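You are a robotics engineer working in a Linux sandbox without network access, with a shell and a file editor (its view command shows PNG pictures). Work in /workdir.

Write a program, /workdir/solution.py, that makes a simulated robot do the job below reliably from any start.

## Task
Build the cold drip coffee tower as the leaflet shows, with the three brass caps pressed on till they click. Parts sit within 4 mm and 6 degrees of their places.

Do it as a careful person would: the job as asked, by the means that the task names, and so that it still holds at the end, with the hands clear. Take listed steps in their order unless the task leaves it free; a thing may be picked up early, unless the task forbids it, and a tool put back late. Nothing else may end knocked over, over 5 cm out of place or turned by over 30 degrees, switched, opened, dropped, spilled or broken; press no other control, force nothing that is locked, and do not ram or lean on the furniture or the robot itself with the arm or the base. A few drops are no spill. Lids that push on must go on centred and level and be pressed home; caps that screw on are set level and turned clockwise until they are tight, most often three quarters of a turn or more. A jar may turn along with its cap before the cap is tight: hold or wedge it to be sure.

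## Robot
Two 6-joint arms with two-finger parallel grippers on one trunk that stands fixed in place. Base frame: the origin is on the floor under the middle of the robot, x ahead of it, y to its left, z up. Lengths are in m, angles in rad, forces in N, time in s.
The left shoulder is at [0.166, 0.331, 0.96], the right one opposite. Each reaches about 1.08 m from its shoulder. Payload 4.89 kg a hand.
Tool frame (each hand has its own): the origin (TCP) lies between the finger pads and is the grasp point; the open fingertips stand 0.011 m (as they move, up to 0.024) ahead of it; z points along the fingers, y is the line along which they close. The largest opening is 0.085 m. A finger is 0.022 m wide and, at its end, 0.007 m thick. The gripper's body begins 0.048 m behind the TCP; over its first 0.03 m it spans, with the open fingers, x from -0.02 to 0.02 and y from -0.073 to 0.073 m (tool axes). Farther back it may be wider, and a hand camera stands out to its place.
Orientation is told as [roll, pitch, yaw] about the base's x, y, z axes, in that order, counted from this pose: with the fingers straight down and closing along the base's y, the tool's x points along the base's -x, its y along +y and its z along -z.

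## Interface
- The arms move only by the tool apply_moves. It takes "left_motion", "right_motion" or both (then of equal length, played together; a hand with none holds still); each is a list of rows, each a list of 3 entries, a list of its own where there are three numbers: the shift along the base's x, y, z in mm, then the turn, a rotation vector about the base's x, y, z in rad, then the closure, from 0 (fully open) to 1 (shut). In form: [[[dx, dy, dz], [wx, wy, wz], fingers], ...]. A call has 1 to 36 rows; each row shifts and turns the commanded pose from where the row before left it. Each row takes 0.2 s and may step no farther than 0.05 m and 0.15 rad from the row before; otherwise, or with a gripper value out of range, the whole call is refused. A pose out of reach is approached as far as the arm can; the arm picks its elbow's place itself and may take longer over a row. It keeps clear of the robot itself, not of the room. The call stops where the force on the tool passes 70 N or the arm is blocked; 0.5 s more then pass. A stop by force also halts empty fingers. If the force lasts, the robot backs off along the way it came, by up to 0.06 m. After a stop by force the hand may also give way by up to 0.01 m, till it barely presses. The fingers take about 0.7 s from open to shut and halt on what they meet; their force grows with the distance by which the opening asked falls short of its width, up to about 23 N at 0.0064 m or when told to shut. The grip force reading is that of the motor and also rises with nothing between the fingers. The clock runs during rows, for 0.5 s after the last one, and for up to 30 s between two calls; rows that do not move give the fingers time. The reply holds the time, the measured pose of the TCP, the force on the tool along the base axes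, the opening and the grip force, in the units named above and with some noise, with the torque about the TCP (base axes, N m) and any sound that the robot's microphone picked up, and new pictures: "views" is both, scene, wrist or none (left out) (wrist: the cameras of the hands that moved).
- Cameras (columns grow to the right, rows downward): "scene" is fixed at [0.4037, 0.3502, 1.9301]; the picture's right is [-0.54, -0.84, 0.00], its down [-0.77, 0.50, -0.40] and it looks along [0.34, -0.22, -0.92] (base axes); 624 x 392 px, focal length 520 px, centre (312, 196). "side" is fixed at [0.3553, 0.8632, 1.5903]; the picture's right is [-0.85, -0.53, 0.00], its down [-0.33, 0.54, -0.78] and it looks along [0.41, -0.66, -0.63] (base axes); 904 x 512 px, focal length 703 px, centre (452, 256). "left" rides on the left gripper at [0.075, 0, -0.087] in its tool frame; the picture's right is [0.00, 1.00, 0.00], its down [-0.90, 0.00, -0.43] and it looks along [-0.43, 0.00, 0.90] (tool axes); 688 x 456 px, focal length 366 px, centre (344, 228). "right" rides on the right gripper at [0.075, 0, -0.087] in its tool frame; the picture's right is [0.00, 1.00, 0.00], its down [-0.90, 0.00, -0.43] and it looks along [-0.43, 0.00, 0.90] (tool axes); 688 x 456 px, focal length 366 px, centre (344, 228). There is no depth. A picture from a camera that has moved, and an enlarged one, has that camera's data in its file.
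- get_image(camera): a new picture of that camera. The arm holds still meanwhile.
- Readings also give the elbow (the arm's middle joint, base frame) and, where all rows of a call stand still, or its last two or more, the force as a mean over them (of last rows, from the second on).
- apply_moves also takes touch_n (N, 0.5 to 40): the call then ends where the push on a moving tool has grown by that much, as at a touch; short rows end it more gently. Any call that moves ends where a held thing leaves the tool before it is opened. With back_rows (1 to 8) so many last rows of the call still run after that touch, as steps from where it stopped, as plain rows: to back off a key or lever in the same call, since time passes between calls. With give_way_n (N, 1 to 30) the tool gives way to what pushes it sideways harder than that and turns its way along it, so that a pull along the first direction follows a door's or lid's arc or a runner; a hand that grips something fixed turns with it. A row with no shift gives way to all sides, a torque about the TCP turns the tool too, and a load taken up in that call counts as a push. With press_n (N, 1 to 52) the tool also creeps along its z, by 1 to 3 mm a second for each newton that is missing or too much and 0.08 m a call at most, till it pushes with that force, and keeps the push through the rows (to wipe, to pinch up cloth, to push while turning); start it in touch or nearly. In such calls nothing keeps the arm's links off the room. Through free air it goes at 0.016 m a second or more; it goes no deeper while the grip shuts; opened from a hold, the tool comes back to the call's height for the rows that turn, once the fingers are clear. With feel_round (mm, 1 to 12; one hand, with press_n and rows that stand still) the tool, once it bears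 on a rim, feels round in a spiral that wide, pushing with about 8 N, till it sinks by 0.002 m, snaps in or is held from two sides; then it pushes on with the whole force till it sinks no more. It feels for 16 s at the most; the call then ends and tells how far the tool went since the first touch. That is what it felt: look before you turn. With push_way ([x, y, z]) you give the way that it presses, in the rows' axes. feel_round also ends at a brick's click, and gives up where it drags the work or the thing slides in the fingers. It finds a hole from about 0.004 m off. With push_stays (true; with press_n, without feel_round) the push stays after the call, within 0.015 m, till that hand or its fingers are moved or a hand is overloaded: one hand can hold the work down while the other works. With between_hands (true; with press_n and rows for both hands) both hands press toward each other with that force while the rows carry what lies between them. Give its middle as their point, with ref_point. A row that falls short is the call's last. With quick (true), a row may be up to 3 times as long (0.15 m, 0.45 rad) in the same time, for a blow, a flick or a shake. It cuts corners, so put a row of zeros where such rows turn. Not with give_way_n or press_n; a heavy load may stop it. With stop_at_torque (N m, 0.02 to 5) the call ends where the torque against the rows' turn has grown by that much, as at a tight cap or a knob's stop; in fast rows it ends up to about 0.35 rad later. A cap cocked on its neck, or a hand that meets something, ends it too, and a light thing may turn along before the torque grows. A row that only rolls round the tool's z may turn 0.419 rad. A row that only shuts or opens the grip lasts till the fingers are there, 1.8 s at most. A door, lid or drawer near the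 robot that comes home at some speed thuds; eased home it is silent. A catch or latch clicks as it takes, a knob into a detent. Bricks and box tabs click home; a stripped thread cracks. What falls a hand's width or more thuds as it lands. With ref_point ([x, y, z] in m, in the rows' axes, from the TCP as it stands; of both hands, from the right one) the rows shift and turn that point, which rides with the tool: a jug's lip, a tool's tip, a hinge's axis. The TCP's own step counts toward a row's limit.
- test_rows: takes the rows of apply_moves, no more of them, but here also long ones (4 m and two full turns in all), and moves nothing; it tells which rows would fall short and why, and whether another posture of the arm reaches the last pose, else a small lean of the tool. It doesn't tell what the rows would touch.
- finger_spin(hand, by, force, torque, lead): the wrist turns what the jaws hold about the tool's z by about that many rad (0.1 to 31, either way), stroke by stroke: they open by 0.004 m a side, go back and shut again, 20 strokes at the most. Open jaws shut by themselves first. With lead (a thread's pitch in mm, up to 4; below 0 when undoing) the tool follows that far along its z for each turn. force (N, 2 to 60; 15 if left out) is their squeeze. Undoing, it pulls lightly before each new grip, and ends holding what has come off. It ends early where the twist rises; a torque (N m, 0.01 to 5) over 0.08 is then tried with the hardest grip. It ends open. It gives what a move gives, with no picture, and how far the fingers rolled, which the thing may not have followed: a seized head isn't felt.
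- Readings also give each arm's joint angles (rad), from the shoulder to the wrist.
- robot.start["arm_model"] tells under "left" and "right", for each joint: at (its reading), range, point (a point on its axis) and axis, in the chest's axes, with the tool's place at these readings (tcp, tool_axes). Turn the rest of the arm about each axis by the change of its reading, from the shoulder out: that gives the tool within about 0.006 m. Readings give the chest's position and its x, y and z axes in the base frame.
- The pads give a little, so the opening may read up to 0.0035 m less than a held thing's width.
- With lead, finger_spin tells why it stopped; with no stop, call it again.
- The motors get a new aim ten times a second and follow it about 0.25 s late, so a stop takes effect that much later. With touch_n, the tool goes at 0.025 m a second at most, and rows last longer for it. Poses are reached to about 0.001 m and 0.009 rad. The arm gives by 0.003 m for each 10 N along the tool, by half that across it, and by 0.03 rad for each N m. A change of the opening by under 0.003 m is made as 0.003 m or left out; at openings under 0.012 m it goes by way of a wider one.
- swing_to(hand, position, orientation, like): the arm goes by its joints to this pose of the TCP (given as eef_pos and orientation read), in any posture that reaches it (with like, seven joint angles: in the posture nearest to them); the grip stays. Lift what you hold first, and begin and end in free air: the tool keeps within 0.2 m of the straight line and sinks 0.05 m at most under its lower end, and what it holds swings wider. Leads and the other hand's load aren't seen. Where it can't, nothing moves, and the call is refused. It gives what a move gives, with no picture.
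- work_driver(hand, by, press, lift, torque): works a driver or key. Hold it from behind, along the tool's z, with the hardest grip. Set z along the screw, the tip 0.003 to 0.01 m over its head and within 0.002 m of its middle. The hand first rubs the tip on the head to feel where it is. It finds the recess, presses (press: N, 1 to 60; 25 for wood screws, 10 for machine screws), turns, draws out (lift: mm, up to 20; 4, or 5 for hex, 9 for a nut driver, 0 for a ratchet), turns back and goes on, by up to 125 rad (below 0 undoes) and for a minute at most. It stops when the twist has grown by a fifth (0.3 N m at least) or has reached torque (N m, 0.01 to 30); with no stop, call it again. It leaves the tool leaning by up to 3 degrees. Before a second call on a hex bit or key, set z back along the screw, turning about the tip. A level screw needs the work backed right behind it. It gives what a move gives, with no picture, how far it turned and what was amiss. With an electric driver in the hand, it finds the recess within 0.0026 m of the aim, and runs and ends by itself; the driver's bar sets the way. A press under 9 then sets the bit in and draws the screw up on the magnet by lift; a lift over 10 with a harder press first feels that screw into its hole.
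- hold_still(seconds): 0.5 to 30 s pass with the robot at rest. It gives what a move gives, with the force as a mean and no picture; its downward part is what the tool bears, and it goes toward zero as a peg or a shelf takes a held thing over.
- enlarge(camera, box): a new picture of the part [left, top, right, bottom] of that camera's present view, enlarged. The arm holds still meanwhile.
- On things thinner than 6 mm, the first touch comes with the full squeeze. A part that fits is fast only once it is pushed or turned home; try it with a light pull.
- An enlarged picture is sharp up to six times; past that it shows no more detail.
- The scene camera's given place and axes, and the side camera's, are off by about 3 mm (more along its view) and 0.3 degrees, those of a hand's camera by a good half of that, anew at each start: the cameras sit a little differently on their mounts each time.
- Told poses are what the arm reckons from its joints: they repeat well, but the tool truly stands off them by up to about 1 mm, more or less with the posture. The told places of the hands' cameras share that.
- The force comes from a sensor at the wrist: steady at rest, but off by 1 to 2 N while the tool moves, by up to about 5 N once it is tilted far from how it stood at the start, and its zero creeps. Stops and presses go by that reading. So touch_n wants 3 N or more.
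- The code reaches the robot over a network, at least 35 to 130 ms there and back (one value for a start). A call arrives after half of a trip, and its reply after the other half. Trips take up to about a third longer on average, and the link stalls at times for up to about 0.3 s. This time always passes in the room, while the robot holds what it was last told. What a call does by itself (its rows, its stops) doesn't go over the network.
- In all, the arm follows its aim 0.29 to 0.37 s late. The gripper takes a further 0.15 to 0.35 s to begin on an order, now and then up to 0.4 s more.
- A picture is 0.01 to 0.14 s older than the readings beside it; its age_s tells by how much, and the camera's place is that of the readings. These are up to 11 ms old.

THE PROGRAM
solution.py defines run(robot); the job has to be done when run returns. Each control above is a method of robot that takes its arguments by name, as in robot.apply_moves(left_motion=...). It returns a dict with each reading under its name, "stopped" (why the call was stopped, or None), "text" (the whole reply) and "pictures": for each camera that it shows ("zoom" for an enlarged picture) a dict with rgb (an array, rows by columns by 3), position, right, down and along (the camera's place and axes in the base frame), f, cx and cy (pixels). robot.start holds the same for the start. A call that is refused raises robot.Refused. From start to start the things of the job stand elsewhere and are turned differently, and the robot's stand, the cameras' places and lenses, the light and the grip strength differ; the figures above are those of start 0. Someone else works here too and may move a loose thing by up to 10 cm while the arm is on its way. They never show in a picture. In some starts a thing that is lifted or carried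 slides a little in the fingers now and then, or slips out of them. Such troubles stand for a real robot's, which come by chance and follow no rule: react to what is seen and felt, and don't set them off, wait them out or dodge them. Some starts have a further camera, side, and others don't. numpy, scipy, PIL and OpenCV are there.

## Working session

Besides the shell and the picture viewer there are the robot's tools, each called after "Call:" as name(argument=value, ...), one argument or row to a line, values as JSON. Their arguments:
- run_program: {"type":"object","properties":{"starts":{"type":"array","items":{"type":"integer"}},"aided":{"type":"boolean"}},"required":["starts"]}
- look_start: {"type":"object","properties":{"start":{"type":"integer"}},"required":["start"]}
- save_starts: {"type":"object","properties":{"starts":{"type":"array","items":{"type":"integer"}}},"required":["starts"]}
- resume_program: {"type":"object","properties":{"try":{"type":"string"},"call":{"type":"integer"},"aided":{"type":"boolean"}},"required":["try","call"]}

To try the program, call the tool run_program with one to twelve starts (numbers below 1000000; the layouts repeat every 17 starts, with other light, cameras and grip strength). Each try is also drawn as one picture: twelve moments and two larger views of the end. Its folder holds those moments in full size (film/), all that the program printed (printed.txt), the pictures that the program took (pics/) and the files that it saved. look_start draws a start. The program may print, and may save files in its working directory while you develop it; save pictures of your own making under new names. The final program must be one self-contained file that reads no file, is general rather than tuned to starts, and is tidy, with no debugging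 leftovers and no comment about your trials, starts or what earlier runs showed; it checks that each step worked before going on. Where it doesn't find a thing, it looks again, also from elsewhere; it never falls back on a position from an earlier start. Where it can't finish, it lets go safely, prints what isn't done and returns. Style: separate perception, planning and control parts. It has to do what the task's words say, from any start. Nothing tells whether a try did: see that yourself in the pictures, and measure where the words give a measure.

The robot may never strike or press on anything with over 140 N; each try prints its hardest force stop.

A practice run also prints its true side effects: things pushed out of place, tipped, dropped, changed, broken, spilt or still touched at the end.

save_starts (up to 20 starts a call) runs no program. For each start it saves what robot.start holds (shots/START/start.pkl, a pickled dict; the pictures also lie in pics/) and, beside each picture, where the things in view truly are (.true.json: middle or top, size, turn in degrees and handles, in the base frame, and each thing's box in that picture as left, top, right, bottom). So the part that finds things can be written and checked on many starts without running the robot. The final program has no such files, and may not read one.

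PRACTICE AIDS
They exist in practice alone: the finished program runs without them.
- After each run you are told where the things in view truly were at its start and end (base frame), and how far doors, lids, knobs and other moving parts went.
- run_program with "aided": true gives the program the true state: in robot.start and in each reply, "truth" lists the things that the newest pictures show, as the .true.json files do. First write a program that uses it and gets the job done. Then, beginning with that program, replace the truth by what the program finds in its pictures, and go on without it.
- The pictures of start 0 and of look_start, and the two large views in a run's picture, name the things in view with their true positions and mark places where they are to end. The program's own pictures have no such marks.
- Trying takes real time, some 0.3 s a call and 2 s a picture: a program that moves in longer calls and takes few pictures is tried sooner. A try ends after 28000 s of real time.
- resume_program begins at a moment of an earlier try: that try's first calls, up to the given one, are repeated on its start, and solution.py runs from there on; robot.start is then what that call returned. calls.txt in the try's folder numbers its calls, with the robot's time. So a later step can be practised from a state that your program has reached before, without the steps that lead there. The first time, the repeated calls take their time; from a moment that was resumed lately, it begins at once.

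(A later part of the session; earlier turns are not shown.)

```bash
cd /workdir; cat src/g_control.py src/c_robot_model.py src/a_geometry.py
```

```text
# ============================================================================
# Control
# ============================================================================

class Trouble(Exception):
    """Something didn't go as planned; the job takes stock and tries again."""


MOST_ROWS, ROW_SHIFT, ROW_TURN = 36, 0.044, 0.13


def eased(length):
    """Shares of a way that would take `length` rows at full speed, with a gentle start and end."""
    for count in itertools.count(1):
        speeds = np.minimum(np.minimum(np.arange(count), np.arange(count)[::-1]) / 2.5 + 0.2, 1)
        if speeds.sum() >= length:
            return np.cumsum(speeds) / speeds.sum()


def straight(start, end, pace=1.0):
    length = max(apart(start, end) / ROW_SHIFT, norm(turn_between(start, end)) / ROW_TURN)
    return [blend(start, end, share) for share in eased(length / pace)]


def swept(arm, start, end, pace):
    """The tool's poses, row by row, while the joints go evenly from start to end."""
    joints = np.linspace(start, end, 60)
    poses = arm.poses(joints)
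    turns = Rotation.from_matrix(poses[1:, :3, :3] @ poses[:-1, :3, :3].transpose(0, 2, 1)).magnitude()
    rows = np.max([norm(np.diff(poses[:, :3, 3], axis=0)) / ROW_SHIFT, turns / ROW_TURN,
                   np.abs(np.diff(joints, axis=0)).max(1) / 0.2], 0)
    marks = np.r_[0, np.cumsum(rows + 1e-9)]
    shares = np.interp(eased(marks[-1] / pace) * marks[-1], marks, np.linspace(0, 1, len(marks)))
    return list(arm.poses(start + shares[:, None] * (end - start)))


class Body:
    """The robot: its readings, its moves and its pictures."""

    def __init__(self, robot):
        self.robot, self.reading = robot, robot.start
        self.closures = {hand: 1 - min(self.opening(hand) / FULL_OPENING, 1) for hand in HANDS}
        self.mounts, self.greys = dict.fromkeys(HANDS, CAMERA_MOUNT), {}
        self.slipped, self.sounds = False, []

    def tool(self, hand):
        rotation = Rotation.from_euler("xyz", self.reading[f"{hand}_orientation"]).as_matrix()
        return frame(self.reading[f"{hand}_eef_pos"], rotation @ FINGERS_DOWN)

    def joints(self, hand):
        return np.delete(self.reading[f"{hand}_joint angles"], 2)

    def arm(self, hand):
        return Arm(hand, bool(self.joints(hand)[4] < 0))

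    def opening(self, hand):
        return self.reading[f"{hand}_grip_width"]

    @property
    def clicked(self):
        return bool({"click", "snap"} & set(self.sounds))

    def call(self, control, **arguments):
        try:
            reply = getattr(self.robot, control)(**arguments)
        except self.robot.Refused as refusal:
            raise Trouble(f"the robot refused a move ({refusal})") from None
        self.reading = {**self.reading, **reply}
        self.sounds += reply.get("heard", "").replace(",", " ").split()
        self.slipped |= "left the tool" in (reply["stopped"] or "")
        return reply

    def follow(self, paths, **options):
        """Leads each hand through its poses, one a row; tells why the move was stopped, if it was."""
        count = max(map(len, paths.values()))
        for rows in np.array_split(np.arange(count), -(-count // MOST_ROWS)):
            motions = {}
            for hand, path in paths.items():
                poses = [self.tool(hand)] + [path[min(row, len(path) - 1)] for row in rows]
                motions[f"{hand}_motion"] = [
                    [((after - before)[:3, 3] / MM).tolist(), turn_between(before, after).tolist(), self.closures[hand]]
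                    for before, after in zip(poses, poses[1:])]
            stopped = self.call("apply_moves", **motions, **options)["stopped"]
            if stopped:
                return stopped
        return None

    def go(self, paths, **options):
        """Like follow, for moves that must arrive."""
        stopped = self.follow(paths, **options)
        for hand, path in paths.items():
            if stopped or apart(self.tool(hand), path[-1]) > 6 * MM:
                raise Trouble(f"the {hand} hand didn't arrive ({stopped})")

    def move(self, hand, pose, pace=0.5):
        self.go({hand: straight(self.tool(hand), pose, pace)})

    def feel_along(self, hand, pose, force):
        """Goes slowly straight to a pose, and gives up at a touch."""
        start = self.tool(hand)
        count = int(apart(start, pose) / (4.5 * MM)) + 2
        self.go({hand: [blend(start, pose, share) for share in np.linspace(0, 1, count)[1:]]}, touch_n=force)

    def press_down(self, hand, force):
        """Presses straight down with this force, and eases off again."""
        path = [shifted(self.tool(hand), -Z * depth) for depth in np.linspace(0, 5 + 0.8 * force, 30)[1:] * MM]
        if not self.follow({hand: path}, touch_n=force):
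            self.follow({hand: [shifted(self.tool(hand), (self.tool(hand) - path[-1])[:3, 3])]})

    def travel(self, arm, corners, pace):
        path = []
        for start, end in zip(corners, corners[1:]):
            leg = swept(arm, start, end, pace)
            if path and len(path + leg) > MOST_ROWS:
                self.go({arm.hand: path})
                path = []
            path += leg
        self.go({arm.hand: path})

    def swing(self, arm):
        """Swings an arm's wrist over, into the posture of this one."""
        pose = arm.poses(arm.threshold[None])[0]
        angles = Rotation.from_matrix(pose[:3, :3] @ FINGERS_DOWN).as_euler("xyz")
        self.call("swing_to", hand=arm.hand, position=pose[:3, 3].tolist(), orientation=angles.tolist(),
                  like=np.insert(arm.threshold, 2, 0).tolist())
        if self.arm(arm.hand) != arm:
            raise Trouble(f"the {arm.hand} wrist didn't swing over")

    def stand(self, hand, rows=1, **options):
        return self.call("apply_moves", **{f"{hand}_motion": [[[0, 0, 0], [0, 0, 0], self.closures[hand]]] * rows}, **options)

    def set_fingers(self, hand, opening):
        closure = float(np.clip(1 - opening / FULL_OPENING, 0, 1))
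        if abs(closure - self.closures[hand]) > 0.01:
            self.closures[hand] = closure
            self.stand(hand)
            self.slipped = False

    def seen_tool(self, hand, picture):
        """The tool's pose for a picture of its camera, whose axes are told more finely than the tool's own."""
        axes = np.c_[picture["right"], picture["down"], picture["along"]] @ CAMERA_MOUNT[:3, :3].T
        return frame(self.tool(hand)[:3, 3], Rotation.from_matrix(axes).as_matrix())

    def hand_balls(self, hand, tool):
        return placed_balls(tool[None], hand_balls(min(round(self.opening(hand), 3), FULL_OPENING)))[0]

    def look(self, hand):
        """A view from a hand's camera, and the tool's pose in it."""
        picture = self.stand(hand, views="wrist")["pictures"][hand]
        tool = self.seen_tool(hand, picture)
        return View(picture, tool @ self.mounts[hand], self.hand_balls(hand, tool)[:-3], self.greys.get(hand)), tool

    def overlook(self):
        """A view from the fixed camera."""
        picture = self.call("get_image", camera="scene")["pictures"]["scene"]
        camera = frame(picture["position"], np.c_[picture["right"], picture["down"], picture["along"]])
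        balls = [self.hand_balls(hand, self.tool(hand)) for hand in HANDS]
        balls += [self.arm(hand).balls(self.joints(hand)[None])[0] for hand in HANDS]
        return View(picture, camera, np.vstack(balls), self.greys.get("scene"))
# ============================================================================
# The robot's shape and kinematics
# ============================================================================

FULL_OPENING = 0.0852
FINGERS_DOWN = np.diag([-1.0, 1.0, -1.0])
CAMERA_PITCH = 25.49 * DEG
# The hand camera in the tool frame; its axes are the picture's right, its down and the view.
CAMERA_MOUNT = frame((0.075, 0, -0.087), np.array([
    [0, -np.cos(CAMERA_PITCH), -np.sin(CAMERA_PITCH)], [1, 0, 0],
    [0, -np.sin(CAMERA_PITCH), np.cos(CAMERA_PITCH)]]))


def fingertip(opening):
    """How far the fingertips stand ahead of the TCP."""
    return np.sqrt(0.05715 ** 2 - (opening / 2 - 0.0055) ** 2) - 0.0325


@cache
def hand_balls(opening):
    """Balls (x, y, z, radius) that fill the hand, in the tool frame; the pads' come first."""
    half, tip = opening / 2 / MM, fingertip(opening) / MM
    pads = [(x, half + 3.7, tip - back, 3.7) for x in (-7.3, -2.4, 2.4, 7.3) for back in (3.7, 9, 15, 22, 29, 35)]
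    pads += [(x, half + y, tip - 0.5, 0.5) for x in (-10.5, 10.5) for y in (0.5, 6.5)]
    links = [(x, half + 9, tip - back, 5) for x in (-3.5, 3.5) for back in (10, 18, 26, 34)]
    elbow = np.array([np.interp(half, (0, 12, 28, 43), (56, 59, 63, 64)),
                      np.interp(half, (0, 12, 28, 43), (-64, -69, -78, -87))])
    knuckle, heel = np.array([half + 25, tip - 49]), np.array([half + 8, tip - 44])
    for x in (-8, 8):
        links += [(x, *(knuckle + share * (elbow - knuckle)), 7.5) for share in np.linspace(0, 1, 5)]
        links += [(x, *(heel + knuckle) / 2, 7.5)]
        links += [(1.5 * x, *(heel + share * ([13, -78] - heel)), 7.5) for share in np.linspace(0, 0.75, 4)]
    body = [(x, y, -59, 11) for x in (-9, 9) for y in (-13, 0, 13)]
    body += [(0, y, -80, 21) for y in (-24, 0, 24)] + [(0, y, -82, 13) for y in (-48, 48)]
    body += [(x, y, -112, 15) for x, y, _ in circle(25, 0, 8)]
    body += [(0, 0, z, 42) for z in (-140, -170, -200, -230, -255, -274)]
    body += [(x, y, z, 10) for x in (-36, -46) for y in (-7, 7) for z in (-90, -102, -114)]
    body += [(79, 0, -100, 23), (58, 0, -112, 11), (45, 0, -119, 11)]
    mirrored = [[(x, side * y, z, r) for side in (1, -1) for x, y, z, r in balls] for balls in (pads, links)]
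    return np.array(mirrored[0] + mirrored[1] + body) * MM


PAD_BALLS = 56


def placed_balls(poses, balls):
    """The balls at each of the poses: an array of poses by balls by (x, y, z, radius)."""
    centres = balls[..., :3] @ poses[:, :3, :3].transpose(0, 2, 1) + poses[:, None, :3, 3]
    return np.concatenate([centres, np.broadcast_to(balls[..., 3:], centres.shape[:2] + (1,))], -1)


@dataclass(frozen=True)
class Arm:
    """One arm in one posture of its wrist.  The left arm is the mirror image of the right one."""
    hand: str
    flipped: bool = False

    SHOULDER = np.array([0.06, -0.42, 0.96])
    UPPER_ARM, FOREARM, ASIDE, WRIST, HAND = 0.425, 0.392, 0.134, 0.1, 0.242
    LIMITS = np.array([(-2.9, 2.9), (-1.6, 1.9), (0.2, 2.75), (-1.1, 4.7), (-2.85, 2.85), (-2.98, 2.98)]).T

    @property
    def mirror(self):
        return np.diag([1, 1 if self.hand == "right" else -1, 1, 1.0])

    @property
    def threshold(self):
        """Joint angles in free air, from which the wrist is swung into its other posture."""
        return np.array([-0.75, 0.0, 1.6, 1.2, -0.55 if self.flipped else 0.55, 0.0])

    @staticmethod
    def plane(swing):
        """The level directions along and across the arm."""
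        along = np.stack([np.cos(swing), np.sin(swing), 0 * swing], -1)
        return along, np.cross(Z, along)

    def joints(self, poses):
        """The six joint angles for each tool pose; NaN where it is out of reach."""
        poses, sign = self.mirror @ poses @ self.mirror, -1 if self.flipped else 1
        side, pointing = poses[:, :3, 0], poses[:, :3, 2]
        wrist = poses[:, :3, 3] - self.HAND * pointing - self.SHOULDER
        with np.errstate(invalid="ignore"):
            swing = np.arctan2(wrist[:, 1], wrist[:, 0]) - np.arcsin(self.ASIDE / norm(wrist[:, :2]))
            along, across = self.plane(swing)
            slope = np.arctan2(np.sum(pointing * along, 1), pointing[:, 2]) % (2 * np.pi) - sign * np.pi / 2
            link = np.sin(slope)[:, None] * along + np.cos(slope)[:, None] * Z
            out, up = np.sum((wrist - self.WRIST * link) * along, 1), (wrist - self.WRIST * link)[:, 2]
            bend = (out ** 2 + up ** 2 - self.UPPER_ARM ** 2 - self.FOREARM ** 2) / (2 * self.UPPER_ARM * self.FOREARM)
            elbow = np.arccos(bend)
            lift = np.arctan2(out, up) - np.arctan2(self.FOREARM * np.sin(elbow), self.UPPER_ARM + self.FOREARM * bend)
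            roll = np.arctan2(np.sum(side * np.cross(link, pointing), 1), -np.sum(side * link, 1))
            joints = np.c_[swing, lift, elbow, lift + elbow + np.pi / 2 - slope,
                           sign * np.arccos(np.sum(pointing * across, 1)), roll]
        allowed = np.all((joints > self.LIMITS[0]) & (joints < self.LIMITS[1]), 1) & (np.abs(joints[:, 4]) > 0.3)
        return np.where(allowed[:, None], joints, np.nan)

    def chain(self, joints):
        """The directions of the upper arm, the forearm, the wrist's link and across the arm."""
        along, across = self.plane(joints[:, 0])
        lift, elbow, pitch = joints[:, 1:4].T
        slopes = lift, lift + elbow, lift + elbow + np.pi / 2 - pitch
        return *(np.sin(slope)[:, None] * along + np.cos(slope)[:, None] * Z for slope in slopes), across

    def poses(self, joints):
        upper, fore, link, across = self.chain(joints)
        yaw, roll = joints[:, 4:5], joints[:, 5:6]
        pointing = np.cos(yaw) * across + np.sin(yaw) * np.cross(across, link)
        side = np.sin(roll) * np.cross(link, pointing) - np.cos(roll) * link
        poses = np.tile(np.eye(4), (len(joints), 1, 1))
        poses[:, :3] = np.stack([side, np.cross(pointing, side), pointing,
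                                 self.SHOULDER + self.UPPER_ARM * upper + self.FOREARM * fore + self.ASIDE * across
                                 + self.WRIST * link + self.HAND * pointing], -1)
        return self.mirror @ poses @ self.mirror

    def balls(self, joints):
        """Balls that fill the arm's links, for each set of joint angles; the wrist's come last."""
        shares = [(s, 0, 0, 0.138, 0.062) for s in np.linspace(0.2, 1, 6)] + [(1, 0, 0, 0.06, 0.062)]
        shares += [(1, s, 0, 0.007, 0.06 if s < 0.1 else 0.044) for s in np.linspace(0, 1, 10)]
        shares += [(1, 1, 0, aside, 0.044) for aside in (-0.015, 0.05, 0.09)]
        shares += [(1, 1, s, self.ASIDE, 0.044) for s in (-0.15, 0.25, 0.65, 1)]
        shares = np.array(shares) * [self.UPPER_ARM, self.FOREARM, self.WRIST, 1, 1]
        centres = self.SHOULDER + np.einsum("bk,knj->nbj", shares[:, :4], self.chain(joints))
        radii = np.broadcast_to(shares[:, 4:], centres.shape[:2] + (1,))
        return np.concatenate([centres @ self.mirror[:3, :3], radii], -1)


"""Builds the cold drip coffee tower with two arms.

The parts of this file: geometry, the kit's shapes, the world model, perception,
planning, control and the job itself.  Lengths are in metres, tables of shapes
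in millimetres, and poses are 4 x 4 matrices in the robot's base frame.
"""
import itertools
from collections import Counter
from dataclasses import dataclass
from functools import cache, cached_property, partial

import cv2
import numpy as np
from scipy import ndimage
from scipy.sparse.csgraph import dijkstra
from scipy.spatial.transform import Rotation

# ============================================================================
# Geometry
# ============================================================================

MM = 0.001
DEG = np.pi / 180
X, Y, Z = np.eye(3)
HANDS = ("left", "right")


def frame(position=(0, 0, 0), rotation=np.eye(3)):
    pose = np.eye(4)
    pose[:3, :3], pose[:3, 3] = rotation, position
    return pose


def turn(vector):
    """The pose that turns about the origin by a rotation vector."""
    return frame(rotation=Rotation.from_rotvec(vector).as_matrix())


def upright(position, yaw=0.0):
    return frame(position) @ turn(Z * yaw)


def inverse(pose):
    return np.linalg.inv(pose)


def carry(pose, points):
    return np.asarray(points) @ pose[:3, :3].T + pose[:3, 3]


def shifted(pose, shift):
    return frame(shift) @ pose


def twisted(pose, twist, pivot):
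    """The pose after a shift twist[:3] and a turn twist[3:] about the pivot."""
    return frame(pivot + twist[:3]) @ turn(twist[3:]) @ frame(-pivot) @ pose


def turn_between(first, second):
    return Rotation.from_matrix(second[:3, :3] @ first[:3, :3].T).as_rotvec()


def blend(first, second, share):
    twist = np.r_[second[:3, 3] - first[:3, 3], turn_between(first, second)]
    return twisted(first, share * twist, first[:3, 3])


def norm(vectors):
    return np.sqrt(np.sum(np.square(vectors), axis=-1))


def unit(vectors):
    return vectors / np.maximum(norm(vectors), 1e-12)[..., None]


def apart(first, second):
    """The distance between two poses' origins."""
    return norm(first[:3, 3] - second[:3, 3])


def yaw_of(pose):
    return np.arctan2(pose[1, 0], pose[0, 0])


def lean_of(pose):
    return np.arccos(np.clip(pose[2, 2], -1, 1))


def circle(radius, height, count, phase=0.5):
    angles = (np.arange(count) + phase) * 2 * np.pi / count
    return np.c_[radius * np.cos(angles), radius * np.sin(angles), np.full(count, height)]


def grid(*axes):
    return np.stack(np.meshgrid(*axes, indexing="ij"), -1).reshape(-1, len(axes))


def steps(reach, step):
    count = int(round(reach / step))
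    return np.arange(-count, count + 1) * step
```

```bash
cd /workdir; cat src/b_shapes.py
```

```text
# ============================================================================
# The kit's shapes
# ============================================================================

def ring_edge(radius, height):
    """Points and tangents along a level circle."""
    points = circle(radius, height, int(np.clip(radius / (0.5 * MM), 10, 48)))
    return points, unit(np.cross(Z, points))


def line_edge(start, end):
    """Points and tangents along a straight edge."""
    start, end = np.asarray(start, float), np.asarray(end, float)
    count = int(np.clip(norm(end - start) / (2 * MM), 1, 24))
    shares = (np.arange(count)[:, None] + 0.5) / count
    return start + shares * (end - start), np.tile(unit(end - start), (count, 1))


class Lathe:
    """A solid of revolution, given by its closed (radius, height) profile."""

    CELL, BORDER = 0.25 * MM, 8 * MM

    def __init__(self, colour, profile, at=(0, 0, 0), trust=1.0):
        self.profile = np.array(profile, float) * MM
        self.colour, self.at, self.trust = colour, np.array(at) * MM, trust
        (_, low), (wide, high) = self.profile.min(0), self.profile.max(0)
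        self.corners = self.at + [[-wide, -wide, low], [wide, wide, high]]
        self.hull = self.at + np.vstack([circle(radius, height, 16, 0) for radius, height in self.profile])
        self.origin = np.array([0, low - self.BORDER])
        self.extent = np.array([wide + self.BORDER, high + self.BORDER]) - self.origin
        columns, rows = np.ceil(self.extent / self.CELL).astype(int) + 1
        solid = np.zeros((rows, columns), np.uint8)
        cv2.fillPoly(solid, [np.round((self.profile - self.origin) / self.CELL).astype(np.int32)], 1)
        self.field = self.CELL * (ndimage.distance_transform_edt(1 - solid)
                                  - np.maximum(ndimage.distance_transform_edt(solid) - 1, 0))

    def samples(self, pose):
        """Points inside the posed solid, on a few heights."""
        hull, chance, samples = carry(pose, self.hull), np.random.default_rng(0), []
        low, high = hull.min(0), hull.max(0)
        count = int(np.clip((high - low)[2] / (10 * MM), 1, 5))
        wanted = int(np.clip(norm((high - low)[:2]) / (3 * MM), 8, 32) / count ** 0.5)
        for height in low[2] + (np.arange(count) + 0.5) / count * (high - low)[2]:
            points = np.c_[chance.uniform(low[:2], high[:2], (1500, 2)), np.full(1500, height)]
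            samples.append(points[self.distance(carry(inverse(pose), points)) < 0.3 * MM][:wanted])
        return np.vstack(samples)

    def skin(self):
        """Points spread over the surface."""
        rings = []
        for start, end in zip(self.profile, np.roll(self.profile, -1, 0)):
            for radius, height in np.linspace(start, end, int(norm(end - start) / (14 * MM)) + 1, endpoint=False):
                rings.append(circle(radius, height, int(np.clip(radius / (2.5 * MM), 4, 12))))
        return self.at + np.vstack(rings)

    def distance(self, points):
        points = points - self.at
        plane = np.stack([np.hypot(points[:, 0], points[:, 1]), points[:, 2]], -1) - self.origin
        inside = np.clip(plane, 0, self.extent)
        cell = np.round(inside / self.CELL).astype(int)
        return self.field[cell[:, 1], cell[:, 0]] + norm(plane - inside)

    def edges(self, eye):
        """The creases, and the outlines as seen from the eye."""
        eye = eye - self.at
        away, bearing = max(np.hypot(eye[0], eye[1]), 1e-6), np.arctan2(eye[1], eye[0])
        runs = unit(np.roll(self.profile, -1, 0) - self.profile)
        for k, ((r0, z0), (r1, z1)) in enumerate(zip(self.profile, np.roll(self.profile, -1, 0))):
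            if r0 > 0 and runs[k] @ runs[k - 1] < np.cos(33 * DEG):
                yield ring_edge(r0, z0)
            elif r0 > 0 and runs[k - 1, 1] > 0.05:
                points, tangents = ring_edge(r0, z0)
                facing = np.c_[points[:, :2] @ eye[:2] / r0 - r0, z0 - eye[2] + 0 * points[:, 0]] @ runs[[k - 1, k], ::-1].T
                yield points[facing.prod(1) < 0], tangents[facing.prod(1) < 0]
            if runs[k, 1] > 0.05 and r0 + r1 > 0:
                cosine = (r0 + runs[k, 0] / runs[k, 1] * (eye[2] - z0)) / away
                if abs(cosine) < 1:
                    for angle in (bearing - np.arccos(cosine), bearing + np.arccos(cosine)):
                        out = np.array([np.cos(angle), np.sin(angle), 0])
                        yield line_edge(r0 * out + z0 * Z, r1 * out + z1 * Z)


class Block:
    """A box that stands on the point `at`, with upright (x, y, radius) holes."""

    def __init__(self, colour, size, at=(0, 0, 0), holes=(), trust=1.0):
        self.half = np.array(size) * MM / 2
        self.at = np.array(at) * MM + self.half[2] * Z
        self.holes = np.array(holes, float).reshape(-1, 3) * MM
        self.colour, self.trust = colour, trust
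        self.corners = self.at + [-self.half, self.half]
        self.hull = grid(*self.corners.T)

    def border(self, outward):
        """Points in the top face's plane, so far outside its edge."""
        shares = grid(np.linspace(-1, 1, 7), np.linspace(-1, 1, 7), [1])
        return self.at + shares[np.abs(shares[:, :2]).max(1) == 1] * (self.half + [outward, outward, 0])

    def samples(self, pose):
        """Points on the posed top face."""
        points = np.vstack([self.border(-6 * MM), self.border(-20 * MM)])
        return carry(pose, points[self.distance(points) < 0.3 * MM])

    def skin(self):
        """Points spread over the top and the bottom."""
        points = self.at + self.half * grid(np.linspace(-1, 1, 11), np.linspace(-1, 1, 11), [-1, 1])
        return np.vstack([points[self.distance(points) < 0.3 * MM]]
                         + [self.at + circle(radius, -self.half[2], 6) + [x, y, 0] for x, y, radius in self.holes])

    def distance(self, points):
        points = points - self.at
        over = np.abs(points) - self.half
        distance = norm(np.maximum(over, 0)) + np.minimum(over.max(1), 0)
        for x, y, radius in self.holes:
            within = radius - np.hypot(points[:, 0] - x, points[:, 1] - y)
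            distance = np.where((within > 0) & (distance > 0), np.hypot(within, distance),
                                np.maximum(distance, within))
        return distance

    def edges(self, eye):
        square = np.array([[1, 1, 1], [-1, 1, 1], [-1, -1, 1], [1, -1, 1]]) * self.half
        for start, end in zip(square, np.roll(square, 1, 0)):
            yield line_edge(start, end)
            yield line_edge(start * [1, 1, -1], end * [1, 1, -1])
        for x, y, radius in self.holes:
            points, tangents = ring_edge(radius, self.half[2])
            yield points + [x, y, 0], tangents


class Shape:
    """A union of solids in the frame of a thing, whose origin is its foot."""

    def __init__(self, *solids):
        self.solids = solids
        corners = np.vstack([solid.corners for solid in solids])
        self.low, self.high = corners.min(0), corners.max(0)
        self.hull, self.box = np.vstack([solid.hull for solid in solids]), grid(*zip(self.low, self.high))
        self.middle, self.radius = (self.low + self.high) / 2, norm(self.high - self.low) / 2

    @cached_property
    def skin(self):
        return np.vstack([solid.skin() for solid in self.solids])

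    def distance(self, points, within, opaque=False):
        """Signed distances of the points, cut off at `within`."""
        distance = np.full(len(points), float(within))
        for solid in self.solids:
            if not (opaque and solid.colour == "glass"):
                near = np.all((points > solid.corners[0] - within) & (points < solid.corners[1] + within), 1)
                distance[near] = np.minimum(distance[near], solid.distance(points[near]))
        return distance

    def outline(self, eye):
        """Points, tangents, outward directions and weights of the edges that a camera at the eye may see."""
        edges = [(points + solid.at, tangents, unit(points * [1, 1, 0]), np.full(len(points), solid.trust))
                 for solid in self.solids if solid.trust for points, tangents in solid.edges(eye)]
        return [np.concatenate(column) for column in zip(*edges)]


def pin(length, chamfer, at):
    return Lathe("brass", [(0, 0), (5, 0), (5, length - chamfer), (5 - chamfer, length), (0, length)], at)


def post(colour, length):
    body = [(0, 17), (6, 17), (6, 0), (11.5, 0), (11.5, 20), (10.3, 23), (11.5, 26), (11.5, length - 26),
            (10.3, length - 23), (11.5, length - 20), (11.5, length), (0, length)]
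    return Shape(Lathe(colour, body), pin(27, 2, (0, 0, length)))


def band(colour, inner, outer, low, high, at=(0, 0, 0)):
    return Lathe(colour, [(inner, low), (outer, low), (outer, high), (inner, high)], at)


def glass(profile):
    return Lathe("glass", profile, trust=0.35)


PINS = [(-70, -66), (70, -66), (0, 73)]
RACK_SLOTS = {"globe": (0, 115, 32), "chamber": (0, 15, 21), "funnel": (0, -70, 48), "needle": (0, -135, 6)}
POST_SLOTS = [(x, y, 10) for x in (-60, 0, 60) for y in (-30, 30)]
STAND_HEIGHT = 25

SHAPES = {
    "base": Shape(Block("walnut", (196, 196, 20), trust=0.25), band("brass", 38, 42, 20, 24),
                  *[pin(15, 1.5, (x, y, 20)) for x, y in PINS]),
    "plate": Shape(Block("walnut", (180, 180, 12), holes=[(0, 0, 28.7)] + [(x, y, 6) for x, y in PINS])),
    "long post": post("walnut", 135),
    "short post": post("beech", 105),
    "carafe": Shape(glass([(0, 0), (34, 0), (36, 2), (36, 36), (26.3, 64), (26.3, 82), (23.7, 82),
                           (23.7, 64), (33.4, 36), (33.4, 3), (0, 3)]), band("black", 26, 27, 66, 77)),
    "funnel": Shape(Lathe("steel", [(3, 0), (5, 0), (6, 8), (22.5, 20), (22.5, 26), (28, 26), (28, 40), (24, 40),
                                    (24, 28), (20, 27), (20, 21), (3, 9)])),
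    "chamber": Shape(glass([(2.5, 0), (4.5, 0), (6, 9), (27.5, 21), (27.5, 80), (25, 80), (25, 22), (2.5, 10)]),
                     band("brass", 27.5, 34, 45, 50)),
    "sieve": Shape(Lathe("black", [(0, 0), (22, 0), (23.6, 5), (23.6, 50), (28, 50), (28, 62), (22, 62), (22, 4),
                                   (0, 4)])),
    "spreader": Shape(Lathe("white", [(0, 0), (18.5, 0), (20.3, 2), (20.3, 7), (27, 7), (27, 10), (7, 10), (8, 23),
                                      (6, 25), (0, 25)])),
    "cap": Shape(Lathe("brass", [(0, 17), (6.2, 17), (6.2, 0), (11, 0), (11, 3), (10.2, 4.2), (11, 6), (11, 18),
                                 (8.8, 23.5), (3.5, 27.5), (0, 28)])),
    "globe": Shape(glass([(3, 0), (5, 0), (6, 9), (27, 21), (27, 40), (42.5, 57), (46, 75), (41, 93), (26.8, 109),
                          (26.8, 122), (24.5, 122), (24.5, 108), (39, 92), (44, 75), (40.5, 58), (25, 41),
                          (25, 22), (3, 10)]), band("brass", 27, 34, 34, 39)),
    "stopper": Shape(Lathe("beech", [(4, 0), (21.5, 0), (23.6, 2.5), (23.6, 7), (29, 7), (29, 18), (28, 19),
                                     (5.8, 19), (4, 16)])),
    "needle": Shape(Lathe("brass", [(0, 0), (1.5, 0), (3, 5), (3, 100), (10, 100), (10, 114), (8, 116), (0, 116)])),
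    "glass rack": Shape(Block("white", (90, 330, 10), (0, 0, 56),
                              holes=[(0, 115, 28.5), (0, 15, 28.5), (0, -70, 20), (0, -135, 4)]),
                        Block(None, (90, 10, 56), (0, -160, 0), trust=0.3),
                        Block(None, (90, 10, 56), (0, 160, 0), trust=0.3),
                        band(None, 4, 10, 66, 106, (0, -135, 0))),
    "post rack": Shape(Block("white", (170, 110, 10)), *[Lathe(None, [(0, 0), (5, 0), (5, 15), (0, 15)], slot, 0)
                                                         for slot in POST_SLOTS]),
    "stand": Shape(*[Block("white", (210, 12, STAND_HEIGHT), (0, y, 0)) for y in (-45, 45)]),
    "leaflet": Shape(Block("white", (297, 420, 4))),
}
# What tells the square boards' quarter turns apart.
SHAPES["base marks"] = Shape(*SHAPES["base"].solids[2:])
SHAPES["plate marks"] = Shape(*[Lathe(None, [(0, 11.8), (6, 12), (0, 12)], (x, y, 0)) for x, y in PINS])

# For the things that aren't round: the turn about the upright after which they look much the same.
YAW_PERIODS = {"base": np.pi / 2, "plate": np.pi / 2, "glass rack": np.pi, "post rack": np.pi, "stand": np.pi,
               "leaflet": 2 * np.pi}


@cache
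def rest_pose(kind, lean=0):
    """The pose of a thing that rests on a level at this lean (degrees), with its middle over the origin."""
    pose, shape = turn(Y * lean * DEG), SHAPES[kind]
    return shifted(pose, -carry(pose, shape.hull)[:, 2].min() * Z - carry(pose, shape.middle) * [1, 1, 0])


@cache
def rest_leans(kind):
    """The leans at which a thing may come to rest on a level after a fall."""
    if kind in YAW_PERIODS:
        return [0]
    shape, leans, found = SHAPES[kind], np.arange(181), []
    for share in (0.5, 0.4, 0.6, 0.3, 0.7):
        heights = np.array([carry(rest_pose(kind, lean), share * shape.high * Z)[2] for lean in leans])
        for lean in leans[heights == ndimage.minimum_filter1d(heights, 7)]:
            if all(abs(lean - other) > 7 for other in found):
                found.append(int(lean))
    return sorted(found, key=lambda lean: abs(lean - 85))


@dataclass(eq=False)
class Thing:
    kind: str
    pose: np.ndarray
    placed: bool = False

    @property
    def shape(self):
        return SHAPES[self.kind]

    @property
    def position(self):
        return self.pose[:3, 3]

    @property
    def middle(self):
        return carry(self.pose, self.shape.middle)

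    @property
    def bottom(self):
        return carry(self.pose, self.shape.hull)[:, 2].min()

    def moved(self, motion):
        return Thing(self.kind, motion @ self.pose)


def distance_to(things, points, within, opaque=False):
    """The signed distance of each point from the nearest thing, cut off at `within`."""
    distance, (x, y, z) = np.full(len(points), float(within)), points.T.copy()
    for thing in things:
        box = carry(thing.pose, thing.shape.box)
        low, high = box.min(0) - within, box.max(0) + within
        near = np.flatnonzero((z < high[2]) & (y > low[1]) & (y < high[1]) & (x > low[0]) & (x < high[0]))
        if len(near):
            local = (points[near] - thing.position) @ thing.pose[:3, :3]
            distance[near] = np.minimum(distance[near], thing.shape.distance(local, within, opaque))
    return distance


TABLE_HEIGHT, TABLE_EDGE = 0.74, 0.6
# What is to be found, in the order in which one thing's pixels are best told from the next one's.
KIT = {"base": 1, "plate": 2, "leaflet": 1, "glass rack": 1, "short post": 3, "long post": 3, "globe": 1,
       "funnel": 1, "needle": 1, "sieve": 1, "chamber": 1, "carafe": 1, "stopper": 1, "spreader": 1, "cap": 3}
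FIXTURES = ("leaflet", "glass rack", "post rack", "stand")


class World:
    """The things on the table as far as they are known, and for the lost kinds the poses they were last thought in."""

    def __init__(self, things=()):
        self.things, self.lost = list(things), {}

    def all(self, kind, placed=None):
        return [thing for thing in self.things if thing.kind == kind and placed in (None, thing.placed)]

    def without(self, *things):
        return [thing for thing in self.things if thing not in things]

    def missing(self):
        return {kind: count - len(self.all(kind)) for kind, count in KIT.items() if len(self.all(kind)) < count}

    def lose(self, thing, *other_poses):
        self.things.remove(thing)
        self.lost.setdefault(thing.kind, []).extend([thing.pose, *other_poses])

    def free_slots(self, kind):
        """The empty places in racks and on stands that are made for this kind of thing."""
        if kind == "plate":
            slots = [stand.pose @ frame(Z * STAND_HEIGHT * MM) for stand in self.all("stand")]
        elif kind.endswith("post"):
            slots = [rack.pose @ frame(np.array(slot) * MM) for rack in self.all("post rack") for slot in POST_SLOTS]
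        elif kind in RACK_SLOTS:
            slots = [rack.pose @ frame(np.array(RACK_SLOTS[kind]) * MM) for rack in self.all("glass rack")]
        else:
            slots = []
        taken = [thing.position for thing in self.things if thing.kind not in FIXTURES]
        return [slot for slot in slots if all(norm(position - slot[:3, 3]) > 20 * MM for position in taken)]

    def add(self, thing):
        """Adds a thing, and the stand or rack that it shows the place of."""
        self.things.append(thing)
        on_stand = abs(thing.position[2] - TABLE_HEIGHT - STAND_HEIGHT * MM) < 5 * MM
        if thing.kind == "plate" and on_stand and len(self.all("stand")) < KIT["plate"]:
            self.things.append(Thing("stand", upright(np.r_[thing.position[:2], TABLE_HEIGHT], yaw_of(thing.pose) + np.pi / 2)))
        posts = self.all("long post") + self.all("short post")
        if len(posts) == len(POST_SLOTS) and not self.all("post rack"):
            places = np.array([post.position[:2] for post in posts])
            lengthwise = np.linalg.svd(places - places.mean(0))[2][0]
            self.things.append(Thing("post rack", upright(np.r_[places.mean(0), TABLE_HEIGHT], np.arctan2(*lengthwise[::-1]))))


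@dataclass(frozen=True)
class Step:
    """A step of the leaflet: a kind of part, what bears it, its foot's place on that (mm) and how deep it goes in."""
    name: str
    kind: str
    bearers: tuple
    seat: tuple
    depth: float

    def target(self, built):
        """The part's pose in the tower, from the parts built in so far."""
        feet = np.array([carry(built[name].pose, np.array(self.seat) * MM) for name in self.bearers])
        if len(feet) == 1:
            return upright(feet[0])
        holes = np.array(PINS) * MM @ [1, 1j]
        yaw = np.angle(np.vdot(holes - holes.mean(), feet[:, :2] @ [1, 1j]))
        return upright(feet.mean(0), yaw) @ frame((-holes.mean().real, -holes.mean().imag, 0))


def leaflet_steps(base):
    """The leaflet's steps in their order; of three like parts the farthest goes first."""
    corners = sorted(range(3), key=lambda k: -carry(base.pose, np.r_[PINS[k], 0] * MM)[0])
    return [Step("carafe", "carafe", ("base",), (0, 0, 20), 4),
            Step("funnel", "funnel", ("carafe",), (0, 0, 56), 26),
            *[Step(f"long post {k}", "long post", ("base",), (*PINS[k], 20), 15) for k in corners],
            Step("lower plate", "plate", tuple(f"long post {k}" for k in range(3)), (0, 0, 135), 27),
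            Step("chamber", "chamber", ("lower plate",), (0, 0, -33), 45),
            Step("sieve", "sieve", ("chamber",), (0, 0, 30), 50),
            Step("spreader", "spreader", ("sieve",), (0, 0, 55), 7),
            *[Step(f"short post {k}", "short post", (f"long post {k}",), (0, 0, 147), 15) for k in corners],
            Step("upper plate", "plate", tuple(f"short post {k}" for k in range(3)), (0, 0, 105), 27),
            *[Step(f"cap {k}", "cap", (f"short post {k}",), (0, 0, 117), 15) for k in corners],
            Step("globe", "globe", ("upper plate",), (0, 0, -22), 34),
            Step("stopper", "stopper", ("globe",), (0, 0, 115), 7),
            Step("needle", "needle", ("stopper",), (0, 0, -81), 100)]
```

```bash
cd /workdir; cat src/d_perception.py
```

```text
# ============================================================================
# Perception
# ============================================================================

# The limits of each colour in (brightness, red over green, green over blue), against the table's grey.
COLOURS = {
    "grey": [(-0.7, 0.25), (-0.06, 0.06), (-0.06, 0.06)],
    "white": [(0.17, 2), (-0.03, 0.09), (-0.05, 0.09)],
    "black": [(-4, -0.55), (-0.12, 0.08), (-0.15, 0.08)],
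    "steel": [(-1.6, -0.1), (-0.1, 0.07), (-0.15, 0.07)],
    "glass": [(-0.8, 0.6), (-0.25, -0.045), (-0.1, 0.1)],
    "walnut": [(-1.7, 0.1), (0.16, 0.5), (0.0, 0.29)],
    "beech": [(-0.9, 0.5), (0.1, 0.25), (0.2, 0.44)],
    "brass": [(-1.6, 1), (0.02, 0.45), (0.4, 2)],
}
COLOUR_BLUR = (0.1, 0.03, 0.05)


def in_sight(eye, points, things):
    """Which points have nothing opaque between them and the eye."""
    marks, rays = np.r_[1:8, 8:60:2.5, 60:300:5] * MM, eye - points
    probes = points[:, None] + unit(rays)[:, None] * np.minimum(marks, norm(rays)[:, None])[..., None]
    inside = distance_to(things, probes.reshape(-1, 3), 1 * MM, opaque=True) < -0.3 * MM
    return ~inside.reshape(-1, len(marks)).any(1)


class View:
    """A picture and the camera that took it."""

    def __init__(self, picture, camera, blockers=np.zeros((0, 4)), grey=None):
        self.picture, self.rgb = picture, np.asarray(picture["rgb"])
        self.focal, self.centre = picture["f"], np.array([picture["cx"], picture["cy"]])
        self.size = np.array(self.rgb.shape[1::-1])
        self.camera, self.eye, self.blockers, self.grey = camera, camera[:3, 3], blockers, grey
        self.gradients, self.shares = {}, {}

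    def taken_from(self, camera, blockers):
        """The same picture, with the camera and the robot thought to be elsewhere."""
        return View(self.picture, camera, blockers, self.grey)

    def tints(self):
        red, green, blue = cv2.split(np.log(cv2.GaussianBlur(self.rgb.astype(np.float32), (0, 0), 0.7) + 8))
        return np.dstack([(red + green + blue) / 3, red - green, green - blue])

    def share(self, colour):
        """For each pixel, how well it fits the colour, from 0 to 1."""
        if colour not in self.shares:
            tints, (low, high) = self.tints() - np.float32(self.grey), np.float32(COLOURS[colour]).T
            depth = np.minimum(tints - low, high - tints) / np.float32(COLOUR_BLUR)
            self.shares[colour] = np.clip(0.5 + depth.min(2), 0, 1).astype(np.float16)
        return self.shares[colour]

    def at(self, image, points):
        columns, rows = self.project(points)[0].astype(int).T
        return image[rows, columns].astype(float)

    def uncovered(self, things, floor):
        """A mask of the pixels that show neither the robot nor a part of the things that rises over the floor's height."""
        mask = np.ones(self.rgb.shape[:2], np.uint8)
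        for pixel, depth, radius in zip(*self.project(self.blockers[:, :3]), self.blockers[:, 3]):
            if depth > radius + 15 * MM:
                cv2.circle(mask, tuple(map(int, pixel)), int(self.focal * (1.15 * radius + 1.5 * MM) / depth), 0, -1)
        for thing in things:
            for solid in thing.shape.solids:
                corners = carry(thing.pose, solid.hull)
                pixels, depth = self.project(corners)
                if depth.min() > 20 * MM and corners[:, 2].max() > floor + 2 * MM:
                    hull = cv2.convexHull(pixels.astype(np.int32))
                    cv2.fillConvexPoly(mask, hull, 0)
                    cv2.polylines(mask, [hull], True, 0, 4)
        return mask

    def project(self, points):
        """Pixels (from the picture's corner) and depths of points."""
        local = (points - self.eye) @ self.camera[:3, :3]
        depth = np.maximum(local[..., 2], 1e-3)
        return self.centre + self.focal * local[..., :2] / depth[..., None], depth

    def pixel_size(self, point):
        return self.project(point)[1] / self.focal

    def frames(self, pixels, border=3):
        return np.all((pixels > border) & (pixels < self.size - border), -1)

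    def pixel_motion(self, points, motions):
        """How the pixels of points move with their motions (points by motions by 3)."""
        pixels, depth = self.project(points)
        local = motions @ self.camera[:3, :3]
        sideways = local[..., :2] - ((pixels - self.centre) / self.focal)[:, None] * local[..., 2:]
        return sideways * (self.focal / depth)[:, None, None]

    def behind_robot(self, points):
        rays, centres = points - self.eye, self.blockers[:, :3] - self.eye
        along = unit(rays) @ centres.T
        hit = np.sum(centres ** 2, 1) - along ** 2 < (self.blockers[:, 3] + 1.5 * MM) ** 2
        return np.any(hit & (along > 0) & (along < norm(rays)[:, None]), 1)

    def sees(self, points, things):
        """Which points lie in the picture with nothing opaque before them."""
        seen = self.frames(self.project(points)[0]) & ~self.behind_robot(points)
        seen[seen] = in_sight(self.eye, points[seen], things)
        return seen

    def contrast(self, pixels, normals, detail):
        """Squared contrast across and along edges through the pixels, at a scale of `detail` pixels."""
        shrink = 2 ** max(int(np.log2(max(detail, 1))), 0)
        if shrink not in self.gradients:
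            image = cv2.resize(self.rgb.astype(np.float32), None, fx=1 / shrink, fy=1 / shrink,
                               interpolation=cv2.INTER_AREA)
            image = np.log(cv2.GaussianBlur(image, (0, 0), 0.8) + 30)
            grey = image.mean(2, keepdims=True)
            image = np.concatenate([grey, 1.2 * cv2.GaussianBlur(image - grey, (0, 0), 0.6)], 2)
            dx, dy = (cv2.Scharr(image, -1, *order, scale=1 / 32) for order in ((1, 0), (0, 1)))
            self.gradients[shrink] = np.dstack([(dx * dx).sum(2), (dx * dy).sum(2), (dy * dy).sum(2)])
        where = (pixels / shrink - 0.5).astype(np.float32)
        xx, xy, yy = np.moveaxis(cv2.remap(self.gradients[shrink], where, None, cv2.INTER_LINEAR), -1, 0)
        nx, ny = normals[:, :1], normals[:, 1:]
        across = xx * nx * nx + 2 * xy * nx * ny + yy * ny * ny
        return across, xx + yy - across


FAINT_EDGE = 0.022


@dataclass
class Freedom:
    """How a pose may be wrong: twists of one standard deviation about a pivot."""
    twists: np.ndarray
    pivot: np.ndarray

    @classmethod
    def about(cls, pose, shifts, turns=(0, 0, 0)):
        """Shifts (mm) along and turns (degrees) about the axes of a pose."""
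        axes, none = pose[:3, :3].T, np.zeros((3, 3))
        twists = np.block([[axes * np.c_[shifts] * MM, none], [none, axes * np.c_[turns] * DEG]])
        return cls(twists[norm(twists) > 0], pose[:3, 3].copy())

    @classmethod
    def level(cls, pivot, across, up, swing=0.0, lean=0.0):
        """Shifts across and up (mm), a swing about the upright and a lean (degrees)."""
        sizes = np.r_[across * MM, across * MM, up * MM, lean * DEG, lean * DEG, swing * DEG]
        twists = np.diag(sizes)[[0, 1, 5, 2, 3, 4]]
        return cls(twists[norm(twists) > 0], np.array(pivot))

    def motions(self, points):
        return self.twists[:, :3] + np.cross(self.twists[:, 3:], (points - self.pivot)[:, None])

    def apply(self, pose, amounts):
        return twisted(pose, amounts @ self.twists, self.pivot)


@dataclass
class Fit:
    """A motion that brings some things onto their picture, and the share of their edges that bear it out."""
    motion: np.ndarray
    support: float = 0.0
    seen: float = 0.0


class EdgeFitter:
    """Finds the common motion that lays some things' edges on the edges in some views.

    `swell` is by how much the things may seem wider or narrower than they are, without that telling their distance.
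    """

    def __init__(self, parts, views, others=(), swell=0.3 * MM):
        self.parts, self.views, self.others, self.swell = parts, views, list(others), swell

    def edges(self, motion):
        """For each view, the edge points that it sees after the motion, with their directions and weights."""
        moved, result = [part.moved(motion) for part in self.parts], []
        for view in self.views:
            outlines = []
            for part, there in zip(self.parts, moved):
                points, tangents, outward, weights = part.shape.outline(carry(inverse(there.pose), view.eye))
                directions = np.stack([tangents, outward], 1) @ there.pose[:3, :3].T
                outlines.append((carry(part.pose, points), directions, weights))
            points, directions, weights = (np.concatenate(column) for column in zip(*outlines))
            seen = view.sees(carry(motion, points), self.others + moved)
            if seen.sum() >= 8:
                result.append((view, points[seen], directions[seen], weights[seen]))
        return result

    @staticmethod
    def in_picture(view, points, directions):
        along = unit(view.pixel_motion(points, directions[:, :1])[:, 0])
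        return *view.project(points), along[:, ::-1] * [1, -1]

    def search(self, start, freedom, amounts, detail):
        """The row of amounts at which the edges lie best."""
        scores, total = np.zeros(len(amounts)), 1e-9
        for view, points, directions, weights in self.edges(start):
            points = carry(start, points)
            pixels, depth, normals = self.in_picture(view, points, directions)
            moved = pixels[:, None] + amounts @ view.pixel_motion(points, freedom.motions(points))
            across, along = view.contrast(moved, normals, detail * view.focal / np.median(depth))
            scores += weights @ (np.maximum(across - 3 * along, 0) / (across + along + (2 * FAINT_EDGE) ** 2))
            total += weights.sum()
        return amounts[np.argmax(scores / total - 0.004 * np.sum(amounts ** 2, 1))]

    def measure(self, view, points, directions, reach):
        """The offsets (m) from model edges to the picture's nearest edges, and how clear those are."""
        pixels, depth, normals = self.in_picture(view, points, directions)
        scale = view.focal / np.median(depth)
        detail = max(reach * scale / 4, 1.0)
        spread = max(reach * scale, 2.0)
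        offsets = np.linspace(-1.5, 1.5, 19) * spread
        across, along = view.contrast(pixels[:, None] + normals[:, None] * offsets[:, None], normals, detail)
        strength = np.sqrt(np.maximum(across, 0))
        clear = np.maximum(across - 2 * along, 0) / (across + along + FAINT_EDGE ** 2)
        peak = (strength[:, 1:-1] >= strength[:, :-2]) & (strength[:, 1:-1] > strength[:, 2:])
        merit = peak * (clear * strength ** 0.25)[:, 1:-1] * np.exp(-(offsets[1:-1] / spread) ** 2)
        rows, best = np.arange(len(points)), merit.argmax(1) + 1
        before, top, after = (strength[rows, best + k] for k in (-1, 0, 1))
        fine = np.clip(0.5 * (after - before) / np.maximum(2 * top - before - after, 1e-9), -1, 1)
        offset = (offsets[best] + fine * (offsets[1] - offsets[0])) * depth / view.focal
        return normals * (depth / view.focal)[:, None], offset, clear[rows, best] * peak.any(1), spread / scale

    def refine(self, start, freedom, amounts, reaches):
        fit, amounts = Fit(freedom.apply(start, amounts)), np.r_[amounts, 0]
        for reach in reaches:
            edges = self.edges(fit.motion)
            for _ in range(3):
                matrix, pull, found, total = np.eye(len(amounts)), -amounts, 0.0, 0.0
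                for view, points, directions, weights in edges:
                    points, swell = carry(fit.motion, points), self.swell * directions[:, 1:]
                    normals, offset, clear, spread = self.measure(view, points + amounts[-1] * swell[:, 0], directions, reach)
                    motions = np.concatenate([freedom.motions(points), swell], 1)
                    slopes = np.einsum("nkj,nj->nk", view.pixel_motion(points, motions), normals)
                    near = 1 / (1 + (2.5 * offset / spread) ** 2)
                    noise = np.hypot(0.15 * MM, spread / 4) ** 2 * max(len(points) / 12, 1)
                    weighted = slopes.T * (weights * clear * near / noise)
                    matrix, pull = matrix + weighted @ slopes, pull + weighted @ offset
                    found += weights @ (np.minimum(clear / 0.4, 1) * (np.abs(offset) < 0.6 * spread))
                    total += weights.sum()
                amounts = amounts + np.linalg.solve(matrix, pull)
                fit = Fit(freedom.apply(start, amounts[:-1]), found / max(total, 1), total)
        return fit

    def fit(self, freedom, searched=2, step=1.0 * MM, start=np.eye(4)):
        """Searches along the first few twists in steps of this size, then refines all of them."""
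        lever = np.r_[1, 1, 1, [0.7 * max(part.shape.radius for part in self.parts)] * 3]
        ranges = [steps(2.5, min(step / size, 2.5)) if k < searched else [0.0]
                  for k, size in enumerate(norm(freedom.twists * lever))]
        amounts = self.search(start, freedom, grid(*ranges), step)
        return self.refine(start, freedom, amounts, [1.5 * step, 0.9 * MM, 0.5 * MM])


class PadEdges:
    """The straight edges of the open finger pads, as the hand's camera sees them."""

    LINES = [((11.5, 43.7, -25), (11.5, 43.7, 5)), ((11.5, 48.8, -25), (11.5, 48.8, 5)),
             ((-10.5, 42.6, -20), (-10.5, 42.6, 5)), ((-5.5, 42.6, 11), (6.5, 42.6, 11)),
             ((11.5, 44, 7.2), (11.5, 48.4, 7.2)), ((11.5, 44, -26.4), (11.5, 48.4, -26.4))]
    at, colour, trust = np.zeros(3), "glass", 1.0
    hull = corners = np.array([[-11, -50, -27], [11, 50, 11]]) * MM

    def edges(self, eye):
        for (start, end), side in itertools.product(self.LINES, (1, -1)):
            start, end = (np.array(point) * [1, side, 1] * MM for point in (start, end))
            for share in (0, 1 / 3, 2 / 3):
                yield line_edge(start + share * (end - start), start + (share + 1 / 3) * (end - start))


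SHAPES["pads"] = Shape(PadEdges())


def calibrate_mount(views):
    """Where a hand's camera truly sits in the tool frame, from its views of the open fingers."""
    views = [View(view.picture, CAMERA_MOUNT) for view in views]
    freedom = Freedom.about(CAMERA_MOUNT, (2, 2, 2.5), (0.15, 0.15, 0.15))
    fit = EdgeFitter([Thing("pads", np.eye(4))], views, swell=0).fit(freedom, searched=3, step=0.6 * MM)
    return inverse(fit.motion) @ CAMERA_MOUNT if fit.support > 0.4 else CAMERA_MOUNT
```

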